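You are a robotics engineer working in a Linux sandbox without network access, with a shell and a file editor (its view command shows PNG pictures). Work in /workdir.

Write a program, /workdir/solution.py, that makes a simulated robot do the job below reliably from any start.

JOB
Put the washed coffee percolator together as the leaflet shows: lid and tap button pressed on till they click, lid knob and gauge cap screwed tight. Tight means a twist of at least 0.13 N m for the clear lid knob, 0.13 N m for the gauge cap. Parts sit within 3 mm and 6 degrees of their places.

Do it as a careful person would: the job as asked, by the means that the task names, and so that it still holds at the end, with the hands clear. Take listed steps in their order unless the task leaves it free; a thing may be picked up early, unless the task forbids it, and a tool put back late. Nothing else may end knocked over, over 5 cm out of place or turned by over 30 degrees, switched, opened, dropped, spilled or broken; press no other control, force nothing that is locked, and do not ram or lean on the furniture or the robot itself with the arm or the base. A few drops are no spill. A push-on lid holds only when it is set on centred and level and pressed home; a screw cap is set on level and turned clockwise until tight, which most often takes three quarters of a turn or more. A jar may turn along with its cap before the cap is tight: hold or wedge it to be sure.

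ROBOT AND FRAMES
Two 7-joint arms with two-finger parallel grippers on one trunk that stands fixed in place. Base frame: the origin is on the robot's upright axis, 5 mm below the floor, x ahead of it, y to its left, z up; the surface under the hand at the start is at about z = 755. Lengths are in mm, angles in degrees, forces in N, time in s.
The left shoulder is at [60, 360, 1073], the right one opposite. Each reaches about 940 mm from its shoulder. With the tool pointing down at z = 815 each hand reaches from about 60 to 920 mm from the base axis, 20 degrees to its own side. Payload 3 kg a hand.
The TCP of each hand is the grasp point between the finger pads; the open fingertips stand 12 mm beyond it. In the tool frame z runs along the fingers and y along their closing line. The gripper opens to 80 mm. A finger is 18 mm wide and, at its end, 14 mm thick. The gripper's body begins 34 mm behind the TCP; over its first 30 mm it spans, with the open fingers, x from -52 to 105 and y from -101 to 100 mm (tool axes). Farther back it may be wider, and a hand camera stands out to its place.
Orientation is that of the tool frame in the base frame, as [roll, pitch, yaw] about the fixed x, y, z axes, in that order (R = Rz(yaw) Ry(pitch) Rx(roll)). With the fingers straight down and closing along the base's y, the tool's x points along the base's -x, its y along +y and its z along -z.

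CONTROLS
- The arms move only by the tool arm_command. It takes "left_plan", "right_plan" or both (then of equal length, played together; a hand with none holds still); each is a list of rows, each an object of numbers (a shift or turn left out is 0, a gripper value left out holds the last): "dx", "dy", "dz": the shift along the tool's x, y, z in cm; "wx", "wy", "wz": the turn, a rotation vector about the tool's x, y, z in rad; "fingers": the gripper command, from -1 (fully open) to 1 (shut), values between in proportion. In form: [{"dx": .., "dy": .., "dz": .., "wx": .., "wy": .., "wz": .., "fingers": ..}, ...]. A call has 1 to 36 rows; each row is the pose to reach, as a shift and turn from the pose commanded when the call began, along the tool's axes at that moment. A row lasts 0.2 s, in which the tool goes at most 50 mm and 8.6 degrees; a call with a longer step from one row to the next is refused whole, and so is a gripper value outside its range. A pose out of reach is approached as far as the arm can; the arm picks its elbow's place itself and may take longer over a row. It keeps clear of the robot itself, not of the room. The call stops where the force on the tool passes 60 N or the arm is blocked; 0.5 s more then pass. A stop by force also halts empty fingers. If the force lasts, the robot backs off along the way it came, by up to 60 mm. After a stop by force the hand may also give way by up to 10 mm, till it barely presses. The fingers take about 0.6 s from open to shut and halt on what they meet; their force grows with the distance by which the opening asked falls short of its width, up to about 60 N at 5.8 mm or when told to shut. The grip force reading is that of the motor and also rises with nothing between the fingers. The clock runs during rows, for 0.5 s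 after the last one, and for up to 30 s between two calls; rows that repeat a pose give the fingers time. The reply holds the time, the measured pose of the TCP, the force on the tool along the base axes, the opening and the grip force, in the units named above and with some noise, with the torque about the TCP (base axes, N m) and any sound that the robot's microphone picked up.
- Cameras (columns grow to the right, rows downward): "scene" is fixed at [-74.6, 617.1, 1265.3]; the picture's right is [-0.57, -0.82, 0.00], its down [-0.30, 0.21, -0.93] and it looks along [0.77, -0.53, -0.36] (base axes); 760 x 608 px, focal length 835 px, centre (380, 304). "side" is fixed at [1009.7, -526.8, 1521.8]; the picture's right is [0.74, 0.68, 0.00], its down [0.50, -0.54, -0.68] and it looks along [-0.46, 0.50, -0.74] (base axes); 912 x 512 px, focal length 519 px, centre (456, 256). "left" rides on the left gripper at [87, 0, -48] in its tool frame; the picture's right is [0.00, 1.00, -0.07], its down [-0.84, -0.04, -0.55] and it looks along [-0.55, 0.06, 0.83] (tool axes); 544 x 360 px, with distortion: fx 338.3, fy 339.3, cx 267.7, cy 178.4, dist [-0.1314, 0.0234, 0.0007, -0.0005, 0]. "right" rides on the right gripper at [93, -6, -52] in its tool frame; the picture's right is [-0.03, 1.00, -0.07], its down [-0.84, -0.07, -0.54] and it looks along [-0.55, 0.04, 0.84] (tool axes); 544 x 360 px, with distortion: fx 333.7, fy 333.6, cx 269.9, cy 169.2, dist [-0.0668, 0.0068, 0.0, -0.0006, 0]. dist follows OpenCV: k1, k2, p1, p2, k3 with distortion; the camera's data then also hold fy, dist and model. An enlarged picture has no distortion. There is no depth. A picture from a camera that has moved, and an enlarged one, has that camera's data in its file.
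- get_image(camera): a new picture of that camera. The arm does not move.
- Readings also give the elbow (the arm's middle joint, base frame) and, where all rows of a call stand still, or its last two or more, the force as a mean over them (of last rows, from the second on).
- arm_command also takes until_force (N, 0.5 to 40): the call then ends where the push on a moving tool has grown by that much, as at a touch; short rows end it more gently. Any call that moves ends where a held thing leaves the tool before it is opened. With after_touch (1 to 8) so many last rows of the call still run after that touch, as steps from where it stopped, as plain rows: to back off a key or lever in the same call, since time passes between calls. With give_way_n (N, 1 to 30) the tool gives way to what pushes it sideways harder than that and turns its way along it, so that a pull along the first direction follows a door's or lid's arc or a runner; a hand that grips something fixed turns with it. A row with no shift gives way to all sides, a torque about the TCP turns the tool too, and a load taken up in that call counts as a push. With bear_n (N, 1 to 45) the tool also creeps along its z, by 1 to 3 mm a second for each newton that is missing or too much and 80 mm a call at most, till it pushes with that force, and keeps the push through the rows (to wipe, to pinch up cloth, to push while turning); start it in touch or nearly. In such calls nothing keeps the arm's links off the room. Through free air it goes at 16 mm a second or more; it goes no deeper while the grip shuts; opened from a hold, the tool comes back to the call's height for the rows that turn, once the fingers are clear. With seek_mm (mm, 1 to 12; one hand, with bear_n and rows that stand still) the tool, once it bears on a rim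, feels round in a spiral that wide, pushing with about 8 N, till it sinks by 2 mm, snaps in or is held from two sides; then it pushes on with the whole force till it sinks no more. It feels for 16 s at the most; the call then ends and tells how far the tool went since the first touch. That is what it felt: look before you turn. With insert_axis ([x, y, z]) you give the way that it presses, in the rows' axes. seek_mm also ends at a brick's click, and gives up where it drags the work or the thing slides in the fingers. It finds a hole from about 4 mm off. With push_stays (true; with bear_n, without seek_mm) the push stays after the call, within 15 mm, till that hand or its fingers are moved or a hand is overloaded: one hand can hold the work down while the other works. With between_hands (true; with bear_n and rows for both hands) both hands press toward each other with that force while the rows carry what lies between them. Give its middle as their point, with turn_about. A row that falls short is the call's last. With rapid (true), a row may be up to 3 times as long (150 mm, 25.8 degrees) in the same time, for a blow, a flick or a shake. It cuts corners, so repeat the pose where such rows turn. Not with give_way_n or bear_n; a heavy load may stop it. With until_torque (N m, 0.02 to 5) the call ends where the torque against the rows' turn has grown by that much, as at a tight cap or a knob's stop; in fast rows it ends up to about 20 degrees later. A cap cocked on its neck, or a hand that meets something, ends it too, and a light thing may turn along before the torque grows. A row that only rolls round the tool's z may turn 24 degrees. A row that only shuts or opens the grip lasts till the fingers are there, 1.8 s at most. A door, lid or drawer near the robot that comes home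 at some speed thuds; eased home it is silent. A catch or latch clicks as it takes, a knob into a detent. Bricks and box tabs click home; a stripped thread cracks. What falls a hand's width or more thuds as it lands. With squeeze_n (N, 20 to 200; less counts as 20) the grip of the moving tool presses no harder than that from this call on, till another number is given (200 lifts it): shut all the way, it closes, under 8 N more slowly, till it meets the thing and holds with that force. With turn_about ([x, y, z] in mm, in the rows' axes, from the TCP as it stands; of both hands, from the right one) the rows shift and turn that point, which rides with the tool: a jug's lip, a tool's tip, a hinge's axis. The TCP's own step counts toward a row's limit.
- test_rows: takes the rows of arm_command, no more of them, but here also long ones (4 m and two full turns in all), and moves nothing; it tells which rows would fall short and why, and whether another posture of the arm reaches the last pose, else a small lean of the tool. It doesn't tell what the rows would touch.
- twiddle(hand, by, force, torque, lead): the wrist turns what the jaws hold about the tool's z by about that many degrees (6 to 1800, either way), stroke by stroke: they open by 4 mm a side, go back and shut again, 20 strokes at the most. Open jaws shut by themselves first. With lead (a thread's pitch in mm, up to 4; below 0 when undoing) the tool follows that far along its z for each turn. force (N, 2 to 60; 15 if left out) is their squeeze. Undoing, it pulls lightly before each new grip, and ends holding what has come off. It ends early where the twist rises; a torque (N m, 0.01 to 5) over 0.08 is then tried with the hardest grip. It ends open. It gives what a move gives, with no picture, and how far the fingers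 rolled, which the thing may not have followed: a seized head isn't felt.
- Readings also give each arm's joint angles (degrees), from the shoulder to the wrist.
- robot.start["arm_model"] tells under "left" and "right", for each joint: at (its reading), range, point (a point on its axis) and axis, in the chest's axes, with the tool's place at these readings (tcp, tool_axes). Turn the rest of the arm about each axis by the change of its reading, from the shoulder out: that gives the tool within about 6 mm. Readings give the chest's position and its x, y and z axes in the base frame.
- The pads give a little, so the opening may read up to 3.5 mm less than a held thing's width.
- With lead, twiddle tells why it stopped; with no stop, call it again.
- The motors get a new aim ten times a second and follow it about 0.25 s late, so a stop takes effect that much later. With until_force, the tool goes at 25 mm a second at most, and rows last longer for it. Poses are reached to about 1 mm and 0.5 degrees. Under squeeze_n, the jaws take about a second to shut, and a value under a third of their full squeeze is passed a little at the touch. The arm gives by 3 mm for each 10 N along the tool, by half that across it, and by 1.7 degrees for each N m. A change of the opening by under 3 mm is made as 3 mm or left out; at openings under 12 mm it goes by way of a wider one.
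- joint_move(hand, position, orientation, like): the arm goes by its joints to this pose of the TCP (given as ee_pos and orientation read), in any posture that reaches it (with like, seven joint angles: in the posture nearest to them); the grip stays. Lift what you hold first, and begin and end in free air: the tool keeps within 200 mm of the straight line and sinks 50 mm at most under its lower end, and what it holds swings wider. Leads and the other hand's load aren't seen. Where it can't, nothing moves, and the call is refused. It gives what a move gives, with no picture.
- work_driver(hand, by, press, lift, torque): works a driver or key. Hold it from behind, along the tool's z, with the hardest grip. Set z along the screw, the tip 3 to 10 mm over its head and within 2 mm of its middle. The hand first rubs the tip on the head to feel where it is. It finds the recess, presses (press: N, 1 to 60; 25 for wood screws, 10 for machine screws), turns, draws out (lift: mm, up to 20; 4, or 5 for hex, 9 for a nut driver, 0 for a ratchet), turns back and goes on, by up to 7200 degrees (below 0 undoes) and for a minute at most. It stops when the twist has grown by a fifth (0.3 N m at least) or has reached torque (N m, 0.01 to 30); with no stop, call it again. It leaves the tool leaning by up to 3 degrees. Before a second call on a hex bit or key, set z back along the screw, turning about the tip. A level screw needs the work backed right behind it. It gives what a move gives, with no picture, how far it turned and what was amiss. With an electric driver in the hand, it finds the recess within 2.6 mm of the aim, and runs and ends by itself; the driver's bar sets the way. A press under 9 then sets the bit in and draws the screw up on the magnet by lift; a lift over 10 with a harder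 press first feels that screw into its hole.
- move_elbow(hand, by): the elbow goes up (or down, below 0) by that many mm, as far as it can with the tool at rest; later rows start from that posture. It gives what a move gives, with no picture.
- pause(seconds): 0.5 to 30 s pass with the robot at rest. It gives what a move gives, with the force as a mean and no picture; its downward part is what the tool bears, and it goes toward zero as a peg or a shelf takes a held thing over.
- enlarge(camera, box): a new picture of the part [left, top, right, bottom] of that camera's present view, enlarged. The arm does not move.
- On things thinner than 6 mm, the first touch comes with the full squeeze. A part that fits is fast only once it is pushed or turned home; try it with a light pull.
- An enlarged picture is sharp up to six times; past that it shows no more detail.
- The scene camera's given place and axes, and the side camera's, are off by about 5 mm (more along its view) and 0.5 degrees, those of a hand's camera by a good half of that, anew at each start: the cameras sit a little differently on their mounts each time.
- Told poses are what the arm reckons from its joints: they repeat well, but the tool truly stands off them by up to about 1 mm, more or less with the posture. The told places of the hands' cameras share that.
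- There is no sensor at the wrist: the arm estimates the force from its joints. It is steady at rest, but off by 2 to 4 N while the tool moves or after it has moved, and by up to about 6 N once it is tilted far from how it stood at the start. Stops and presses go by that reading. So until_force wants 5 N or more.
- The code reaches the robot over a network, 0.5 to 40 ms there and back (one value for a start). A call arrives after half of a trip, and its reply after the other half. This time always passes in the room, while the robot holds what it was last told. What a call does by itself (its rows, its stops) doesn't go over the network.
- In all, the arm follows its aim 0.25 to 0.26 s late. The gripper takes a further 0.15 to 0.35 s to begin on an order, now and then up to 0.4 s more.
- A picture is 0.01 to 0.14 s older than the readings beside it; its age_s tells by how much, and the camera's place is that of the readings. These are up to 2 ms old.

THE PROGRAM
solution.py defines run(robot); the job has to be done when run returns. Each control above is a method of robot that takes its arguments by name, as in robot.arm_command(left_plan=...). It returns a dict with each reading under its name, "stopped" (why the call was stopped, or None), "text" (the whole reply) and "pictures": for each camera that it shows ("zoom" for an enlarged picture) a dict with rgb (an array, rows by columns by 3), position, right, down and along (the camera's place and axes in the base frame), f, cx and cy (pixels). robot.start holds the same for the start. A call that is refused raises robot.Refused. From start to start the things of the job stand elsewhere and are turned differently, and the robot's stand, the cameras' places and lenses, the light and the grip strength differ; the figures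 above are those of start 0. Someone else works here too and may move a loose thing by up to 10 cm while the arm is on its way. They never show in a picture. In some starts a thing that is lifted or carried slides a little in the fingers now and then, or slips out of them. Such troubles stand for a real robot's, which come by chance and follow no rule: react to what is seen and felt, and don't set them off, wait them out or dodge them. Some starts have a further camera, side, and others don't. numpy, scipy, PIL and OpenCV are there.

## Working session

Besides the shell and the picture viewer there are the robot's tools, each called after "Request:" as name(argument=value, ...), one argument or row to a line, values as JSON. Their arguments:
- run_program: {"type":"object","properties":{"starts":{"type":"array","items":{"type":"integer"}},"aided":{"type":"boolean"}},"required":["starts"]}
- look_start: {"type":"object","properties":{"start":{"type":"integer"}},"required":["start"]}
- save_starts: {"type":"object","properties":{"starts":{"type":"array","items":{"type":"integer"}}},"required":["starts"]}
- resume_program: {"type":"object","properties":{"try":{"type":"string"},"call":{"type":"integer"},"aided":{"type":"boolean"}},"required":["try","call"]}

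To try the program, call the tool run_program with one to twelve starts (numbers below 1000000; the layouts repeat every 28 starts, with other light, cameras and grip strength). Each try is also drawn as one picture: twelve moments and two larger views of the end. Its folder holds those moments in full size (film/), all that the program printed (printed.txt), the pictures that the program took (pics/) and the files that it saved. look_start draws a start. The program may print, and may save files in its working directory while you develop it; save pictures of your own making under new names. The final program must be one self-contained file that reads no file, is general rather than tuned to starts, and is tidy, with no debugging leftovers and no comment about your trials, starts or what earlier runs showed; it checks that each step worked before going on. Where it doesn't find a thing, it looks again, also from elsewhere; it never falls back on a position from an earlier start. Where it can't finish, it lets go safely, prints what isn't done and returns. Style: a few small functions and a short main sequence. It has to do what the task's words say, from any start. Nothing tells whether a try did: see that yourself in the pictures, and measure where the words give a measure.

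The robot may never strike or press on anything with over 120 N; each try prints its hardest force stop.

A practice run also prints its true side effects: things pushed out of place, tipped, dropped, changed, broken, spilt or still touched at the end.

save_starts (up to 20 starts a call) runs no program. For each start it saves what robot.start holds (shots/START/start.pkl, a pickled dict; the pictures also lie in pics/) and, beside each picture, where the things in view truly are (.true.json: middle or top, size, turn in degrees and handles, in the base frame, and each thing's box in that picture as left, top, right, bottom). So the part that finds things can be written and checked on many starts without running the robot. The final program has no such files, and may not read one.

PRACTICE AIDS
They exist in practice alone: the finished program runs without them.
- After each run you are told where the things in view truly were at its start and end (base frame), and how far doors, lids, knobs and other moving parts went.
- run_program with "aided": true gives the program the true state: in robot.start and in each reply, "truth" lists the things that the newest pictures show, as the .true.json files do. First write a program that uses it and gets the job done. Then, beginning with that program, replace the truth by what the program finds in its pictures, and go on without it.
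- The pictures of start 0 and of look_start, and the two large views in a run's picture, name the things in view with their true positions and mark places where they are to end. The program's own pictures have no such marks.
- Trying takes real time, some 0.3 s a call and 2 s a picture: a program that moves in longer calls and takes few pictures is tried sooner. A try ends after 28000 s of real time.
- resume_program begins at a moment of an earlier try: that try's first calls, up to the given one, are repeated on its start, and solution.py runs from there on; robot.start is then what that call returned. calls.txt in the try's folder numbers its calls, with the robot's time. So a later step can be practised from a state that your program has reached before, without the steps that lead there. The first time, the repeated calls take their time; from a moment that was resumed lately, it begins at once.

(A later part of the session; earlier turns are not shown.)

Request:
run_program(
  starts=[41,44,8,12,18,6],
  aided=true,
)

```text
start 41: the program ran to its end; ended at 1072 s after 681 calls; force stops 0; side effects: none; picture: runs/051_start41/film.png
truly, at the start (base frame, mm): coffee percolator middle [743.0, 99.0, 863.0], turned -101.0 degrees; pump stem middle [789.0, -106.0, 844.0], turned -133.0 degrees; basket spring middle [612.0, 197.0, 768.0], turned -156.0 degrees; brass collar middle [635.0, -137.0, 768.0], turned 168.0 degrees; coffee basket middle [807.0, -231.0, 784.0], turned -101.0 degrees; spreader plate middle [870.0, -131.0, 772.0], turned -81.0 degrees; gauge tube middle [701.0, 278.0, 829.0], turned -104.0 degrees; percolator lid middle [844.0, 365.0, 780.0], turned -5.0 degrees; clear lid knob middle [724.0, 416.0, 778.0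], turned -66.0 degrees; gauge cap middle [618.0, 326.0, 777.0], turned -126.0 degrees; tap button middle [645.0, 395.0, 774.0], turned -164.0 degrees; green parts tray middle [755.0, 361.0, 771.0], turned -93.0 degrees
truly, at the end (base frame, mm): coffee percolator middle [765.0, 85.0, 863.0], turned -95.0 degrees; pump stem middle [791.0, 83.0, 883.0], turned -165.0 degrees; basket spring middle [791.0, 83.0, 882.0], turned 170.0 degrees; brass collar middle [791.0, 83.0, 897.0], turned 73.0 degrees; coffee basket middle [791.0, 83.0, 923.0], turned -136.0 degrees; spreader plate middle [791.0, 83.0, 953.0], turned -75.0 degrees; gauge tube middle [713.0, 24.0, 884.0], turned -157.0 degrees; percolator lid middle [790.0, 83.0, 975.0], turned -69.0 degrees; clear lid knob middle [790.0, 83.0, 999.0], turned 30.0 degrees; gauge cap middle [713.0, 24.0, 943.0], turned 130.0 degrees; tap button middle [679.0, 93.0, 843.0], turned -55.0 degrees; green parts tray middle [755.0, 361.0, 771.0], turned -93.0 degrees
truly, parts that move: mash mill crank turns from 0 (shut) to 360 (open) degrees: -0 at the start, -0 to -0 on the way, -0 at the end; cheese grater crank turns from 0 (shut) to 360 (open) degrees: -0 at the start, -0 to -0 on the way, -0 at the end
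Trouble: the basket spring is not where it was seen
The percolator is put together.
t 1071.9 calls 681 cpu 133

start 44: the program ran to its end; ended at 423 s after 247 calls; force stops 0; side effects: none; picture: runs/051_start44/film.png
truly, at the start (base frame, mm): coffee percolator middle [613.0, 97.0, 849.0], turned -81.0 degrees; pump stem middle [654.0, 454.0, 763.0], turned 63.0 degrees; basket spring middle [538.0, 281.0, 759.0], turned 89.0 degrees; brass collar middle [613.0, 457.0, 754.0], turned 33.0 degrees; coffee basket middle [693.0, 307.0, 771.0], turned -127.0 degrees; spreader plate middle [699.0, 415.0, 758.0], turned 99.0 degrees; gauge tube middle [538.0, -275.0, 816.0], turned 9.0 degrees; percolator lid middle [690.0, -211.0, 766.0], turned -75.0 degrees; clear lid knob middle [580.0, -147.0, 764.0], turned 32.0 degrees; gauge cap middle [484.0, -213.0, 763.0], turned -80.0 degrees; tap button middle [496.0, -134.0, 760.0], turned -165.0 degrees; green parts tray middle [616.0, -204.0, 756.0], turned -103.0 degrees; coffee percolator leaflet middle [873.0, 57.0, 1031.0], turned -93.0 degrees
truly, at the end (base frame, mm): coffee percolator middle [613.0, 97.0, 849.0], turned -81.0 degrees; pump stem middle [594.0, 402.0, 762.0], turned 142.0 degrees; basket spring middle [538.0, 281.0, 759.0], turned 89.0 degrees; brass collar middle [606.0, 463.0, 754.0], turned 41.0 degrees; coffee basket middle [693.0, 307.0, 771.0], turned -127.0 degrees; spreader plate middle [700.0, 414.0, 758.0], turned 99.0 degrees; gauge tube middle [538.0, -275.0, 816.0], turned 9.0 degrees; percolator lid middle [690.0, -211.0, 766.0], turned -75.0 degrees; clear lid knob middle [580.0, -147.0, 764.0], turned 32.0 degrees; gauge cap middle [484.0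, -213.0, 763.0], turned -80.0 degrees; tap button middle [496.0, -134.0, 760.0], turned -165.0 degrees
truly, parts that move: mash mill crank turns from 0 (shut) to 360 (open) degrees: -0 at the start, -0 to -0 on the way, -0 at the end; citrus press lever turns from 0 (shut) to 80 (open) degrees: -0 at the start, -0 to -0 on the way, -0 at the end
Trouble: the left hand fell short
Trouble: something is in the way of the pump stem
Trouble: something is in the way of the pump stem
Trouble: something is in the way of the pump stem
Trouble: something is in the way of the pump stem
too many attempts
t 422.7 calls 247 cpu 974

start 8: the program ran to its end; ended at 447 s after 274 calls; force stops 0; side effects: none; picture: runs/051_start8/film.png
truly, at the start (base frame, mm): coffee percolator middle [429.0, -87.0, 849.0], turned -82.0 degrees; pump stem middle [380.0, -375.0, 830.0], turned -1.0 degrees; basket spring middle [623.0, -388.0, 761.0], turned 116.0 degrees; brass collar middle [265.0, 49.0, 757.0], turned -3.0 degrees; coffee basket middle [438.0, -291.0, 772.0], turned -179.0 degrees; spreader plate middle [547.0, -252.0, 760.0], turned -71.0 degrees; gauge tube middle [367.0, 144.0, 816.0], turned 13.0 degrees; percolator lid middle [451.0, 237.0, 767.0], turned -162.0 degrees; clear lid knob middle [340.0, 238.0, 765.0], turned -66.0 degrees; gauge cap middle [293.0, 157.0, 764.0], turned -28.0 degrees; tap button middle [283.0, 243.0, 762.0], turned 121.0 degrees; coffee percolator leaflet middle [675.0, -44.0, 1033.0], turned -85.0 degrees; cheese grater crank middle [887.0, -308.0, 1055.0], turned to -0.0 degrees (shut 0.0, open 360.0); green parts tray middle [472.0, -329.0, 753.0], turned -71.0 degrees; green parts tray middle [408.0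, 198.0, 758.0], turned -79.0 degrees; cheese bowl middle [855.0, -449.0, 906.0], turned -132.0 degrees
truly, at the end (base frame, mm): coffee percolator middle [429.0, -87.0, 849.0], turned -82.0 degrees; pump stem middle [453.0, -84.0, 869.0], turned -53.0 degrees; basket spring middle [453.0, -84.0, 868.0], turned 94.0 degrees; brass collar middle [265.0, 51.0, 758.0], turned -5.0 degrees; coffee basket middle [438.0, -291.0, 772.0], turned -179.0 degrees; spreader plate middle [547.0, -252.0, 760.0], turned -71.0 degrees; gauge tube middle [367.0, 144.0, 816.0], turned 12.0 degrees; percolator lid middle [451.0, 238.0, 767.0], turned -162.0 degrees; clear lid knob middle [341.0, 239.0, 765.0], turned -66.0 degrees; gauge cap middle [293.0, 158.0, 764.0], turned -28.0 degrees; tap button middle [283.0, 244.0, 762.0], turned 121.0 degrees
truly, parts that move: cheese grater crank turns from 0 (shut) to 360 (open) degrees: -0 at the start, -0 to -0 on the way, -0 at the end
Trouble: something is in the way of the brass collar
Trouble: the brass collar is not where it was seen
Trouble: the brass collar is not where it was seen
Trouble: the brass collar is stuck fast in the tray's rim
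Not done: brass collar, coffee basket, spreader plate, lid, lid knob, gauge tube, gauge cap, tap button
t 446.6 calls 274 cpu 213

start 12: the program ran to its end; ended at 508 s after 299 calls; force stops 0; side effects: none; picture: runs/051_start12/film.png
truly, at the start (base frame, mm): coffee percolator middle [696.0, 83.0, 854.0], turned 87.0 degrees; pump stem middle [875.0, 366.0, 835.0], turned -71.0 degrees; basket spring middle [745.0, 214.0, 763.0], turned -56.0 degrees; brass collar middle [826.0, 441.0, 757.0], turned 102.0 degrees; coffee basket middle [695.0, 338.0, 774.0], turned -136.0 degrees; spreader plate middle [858.0, 278.0, 761.0], turned -103.0 degrees; gauge tube middle [744.0, -208.0, 820.0], turned 177.0 degrees; percolator lid middle [866.0, -94.0, 769.0], turned 172.0 degrees; clear lid knob middle [720.0, -109.0, 767.0], turned -72.0 degrees; gauge cap middle [697.0, -196.0, 766.0], turned -132.0 degrees; tap button middle [650.0, -115.0, 764.0], turned -35.0 degrees; green parts tray middle [799.0, -148.0, 760.0], turned -78.0 degrees; green parts tray middle [748.0, 334.0, 754.0], turned -86.0 degrees; coffee percolator leaflet middle [1004.0, 131.0, 1034.0], turned -83.0 degrees
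truly, at the end (base frame, mm): coffee percolator middle [707.0, 90.0, 854.0], turned -81.0 degrees; pump stem middle [734.0, 95.0, 875.0], turned -108.0 degrees; basket spring middle [745.0, 214.0, 763.0], turned -56.0 degrees; brass collar middle [826.0, 441.0, 757.0], turned 102.0 degrees; coffee basket middle [695.0, 338.0, 774.0], turned -136.0 degrees; spreader plate middle [858.0, 278.0, 761.0], turned -103.0 degrees; gauge tube middle [744.0, -208.0, 820.0], turned 177.0 degrees; percolator lid middle [866.0, -94.0, 769.0], turned 172.0 degrees; clear lid knob middle [720.0, -109.0, 767.0], turned -72.0 degrees; gauge cap middle [697.0, -196.0, 766.0], turned -132.0 degrees; tap button middle [650.0, -115.0, 764.0], turned -35.0 degrees
truly, parts that move: mash mill crank turns from 0 (shut) to 360 (open) degrees: -0 at the start, -0 to -0 on the way, -0 at the end
Trouble: something is in the way of the pot's rim
Trouble: the pump stem does not show in its place
Trouble: the pump stem is not to be seen
Trouble: the pump stem is not to be seen
Trouble: the pump stem is not to be seen
too many attempts
t 508.3 calls 299 cpu 506

start 18: the program ran to its end; ended at 342 s after 227 calls; force stops 0; side effects: none; picture: runs/051_start18/film.png
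truly, at the start (base frame, mm): coffee percolator middle [690.0, -92.0, 846.0], turned -111.0 degrees; pump stem middle [732.0, 206.0, 827.0], turned 96.0 degrees; basket spring middle [656.0, 107.0, 758.0], turned -96.0 degrees; brass collar middle [784.0, 271.0, 753.0], turned 95.0 degrees; coffee basket middle [754.0, 117.0, 769.0], turned -96.0 degrees; spreader plate middle [902.0, 211.0, 758.0], turned -35.0 degrees; gauge tube middle [645.0, -431.0, 813.0], turned -3.0 degrees; percolator lid middle [804.0, -359.0, 764.0], turned -152.0 degrees; clear lid knob middle [660.0, -299.0, 762.0], turned 112.0 degrees; gauge cap middle [625.0, -370.0, 761.0], turned 15.0 degrees; tap button middle [591.0, -301.0, 759.0], turned 98.0 degrees; green parts tray middle [769.0, 170.0, 750.0], turned -96.0 degrees; coffee percolator leaflet middle [992.0, -103.0, 1030.0], turned -96.0 degrees; green parts tray middle [731.0, -353.0, 755.0], turned -91.0 degrees
truly, at the end (base frame, mm): coffee percolator middle [686.0, -104.0, 846.0], turned -80.0 degrees; pump stem middle [711.0, -100.0, 866.0], turned 121.0 degrees; basket spring middle [711.0, -100.0, 865.0], turned -122.0 degrees; brass collar middle [712.0, -101.0, 879.0], turned 135.0 degrees; coffee basket middle [712.0, -100.0, 905.0], turned -56.0 degrees; spreader plate middle [901.0, 215.0, 758.0], turned -35.0 degrees; gauge tube middle [645.0, -431.0, 813.0], turned -3.0 degrees; percolator lid middle [804.0, -359.0, 764.0], turned -152.0 degrees; clear lid knob middle [660.0, -299.0, 762.0], turned 112.0 degrees; gauge cap middle [625.0, -370.0, 761.0], turned 15.0 degrees; tap button middle [591.0, -301.0, 759.0], turned 98.0 degrees
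truly, parts that move: mash mill crank turns from 0 (shut) to 360 (open) degrees: -0 at the start, -0 to -0 on the way, -0 at the end; cheese grater crank turns from 0 (shut) to 360 (open) degrees: -0 at the start, -0 to -0 on the way, -0 at the end
Trouble: the spreader plate is stuck fast in the tray's rim
Not done: spreader plate, lid, lid knob, gauge tube, gauge cap, tap button
t 341.9 calls 227 cpu 68

start 6: the program ran to its end; ended at 1194 s after 759 calls; force stops 0; side effects: none; picture: runs/051_start6/film.png
truly, at the start (base frame, mm): coffee percolator middle [723.0, 96.0, 855.0], turned -69.0 degrees; pump stem middle [712.0, 403.0, 776.0], turned 108.0 degrees; basket spring middle [807.0, 254.0, 768.0], turned 84.0 degrees; brass collar middle [604.0, 292.0, 764.0], turned 93.0 degrees; coffee basket middle [687.0, 288.0, 780.0], turned -83.0 degrees; spreader plate middle [725.0, 424.0, 771.0], turned 17.0 degrees; gauge tube middle [720.0, -219.0, 822.0], turned 3.0 degrees; percolator lid middle [827.0, -161.0, 775.0], turned -3.0 degrees; clear lid knob middle [728.0, -100.0, 773.0], turned -19.0 degrees; gauge cap middle [655.0, -212.0, 772.0], turned -58.0 degrees; tap button middle [645.0, -127.0, 770.0], turned -169.0 degrees; green parts tray middle [689.0, 341.0, 761.0], turned -83.0 degrees; green parts tray middle [776.0, -166.0, 766.0], turned -86.0 degrees
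truly, at the end (base frame, mm): coffee percolator middle [661.0, 25.0, 855.0], turned -60.0 degrees; pump stem middle [682.0, 37.0, 875.0], turned -116.0 degrees; basket spring middle [683.0, 38.0, 874.0], turned 37.0 degrees; brass collar middle [682.0, 38.0, 887.0], turned 45.0 degrees; coffee basket middle [682.0, 37.0, 913.0], turned -102.0 degrees; spreader plate middle [682.0, 37.0, 941.0], turned 11.0 degrees; gauge tube middle [655.0, -51.0, 876.0], turned 12.0 degrees; percolator lid middle [682.0, 37.0, 963.0], turned 70.0 degrees; clear lid knob middle [682.0, 37.0, 986.0], turned -59.0 degrees; gauge cap middle [654.0, -52.0, 932.0], turned 154.0 degrees; tap button middle [589.0, -16.0, 836.0], turned 169.0 degrees
truly, parts that move: mash mill crank turns from 0 (shut) to 360 (open) degrees: -0 at the start, -0 to -0 on the way, -0 at the end
Trouble: the place for the gauge cap does not show
The percolator is put together.
t 1194.0 calls 759 cpu 290
```

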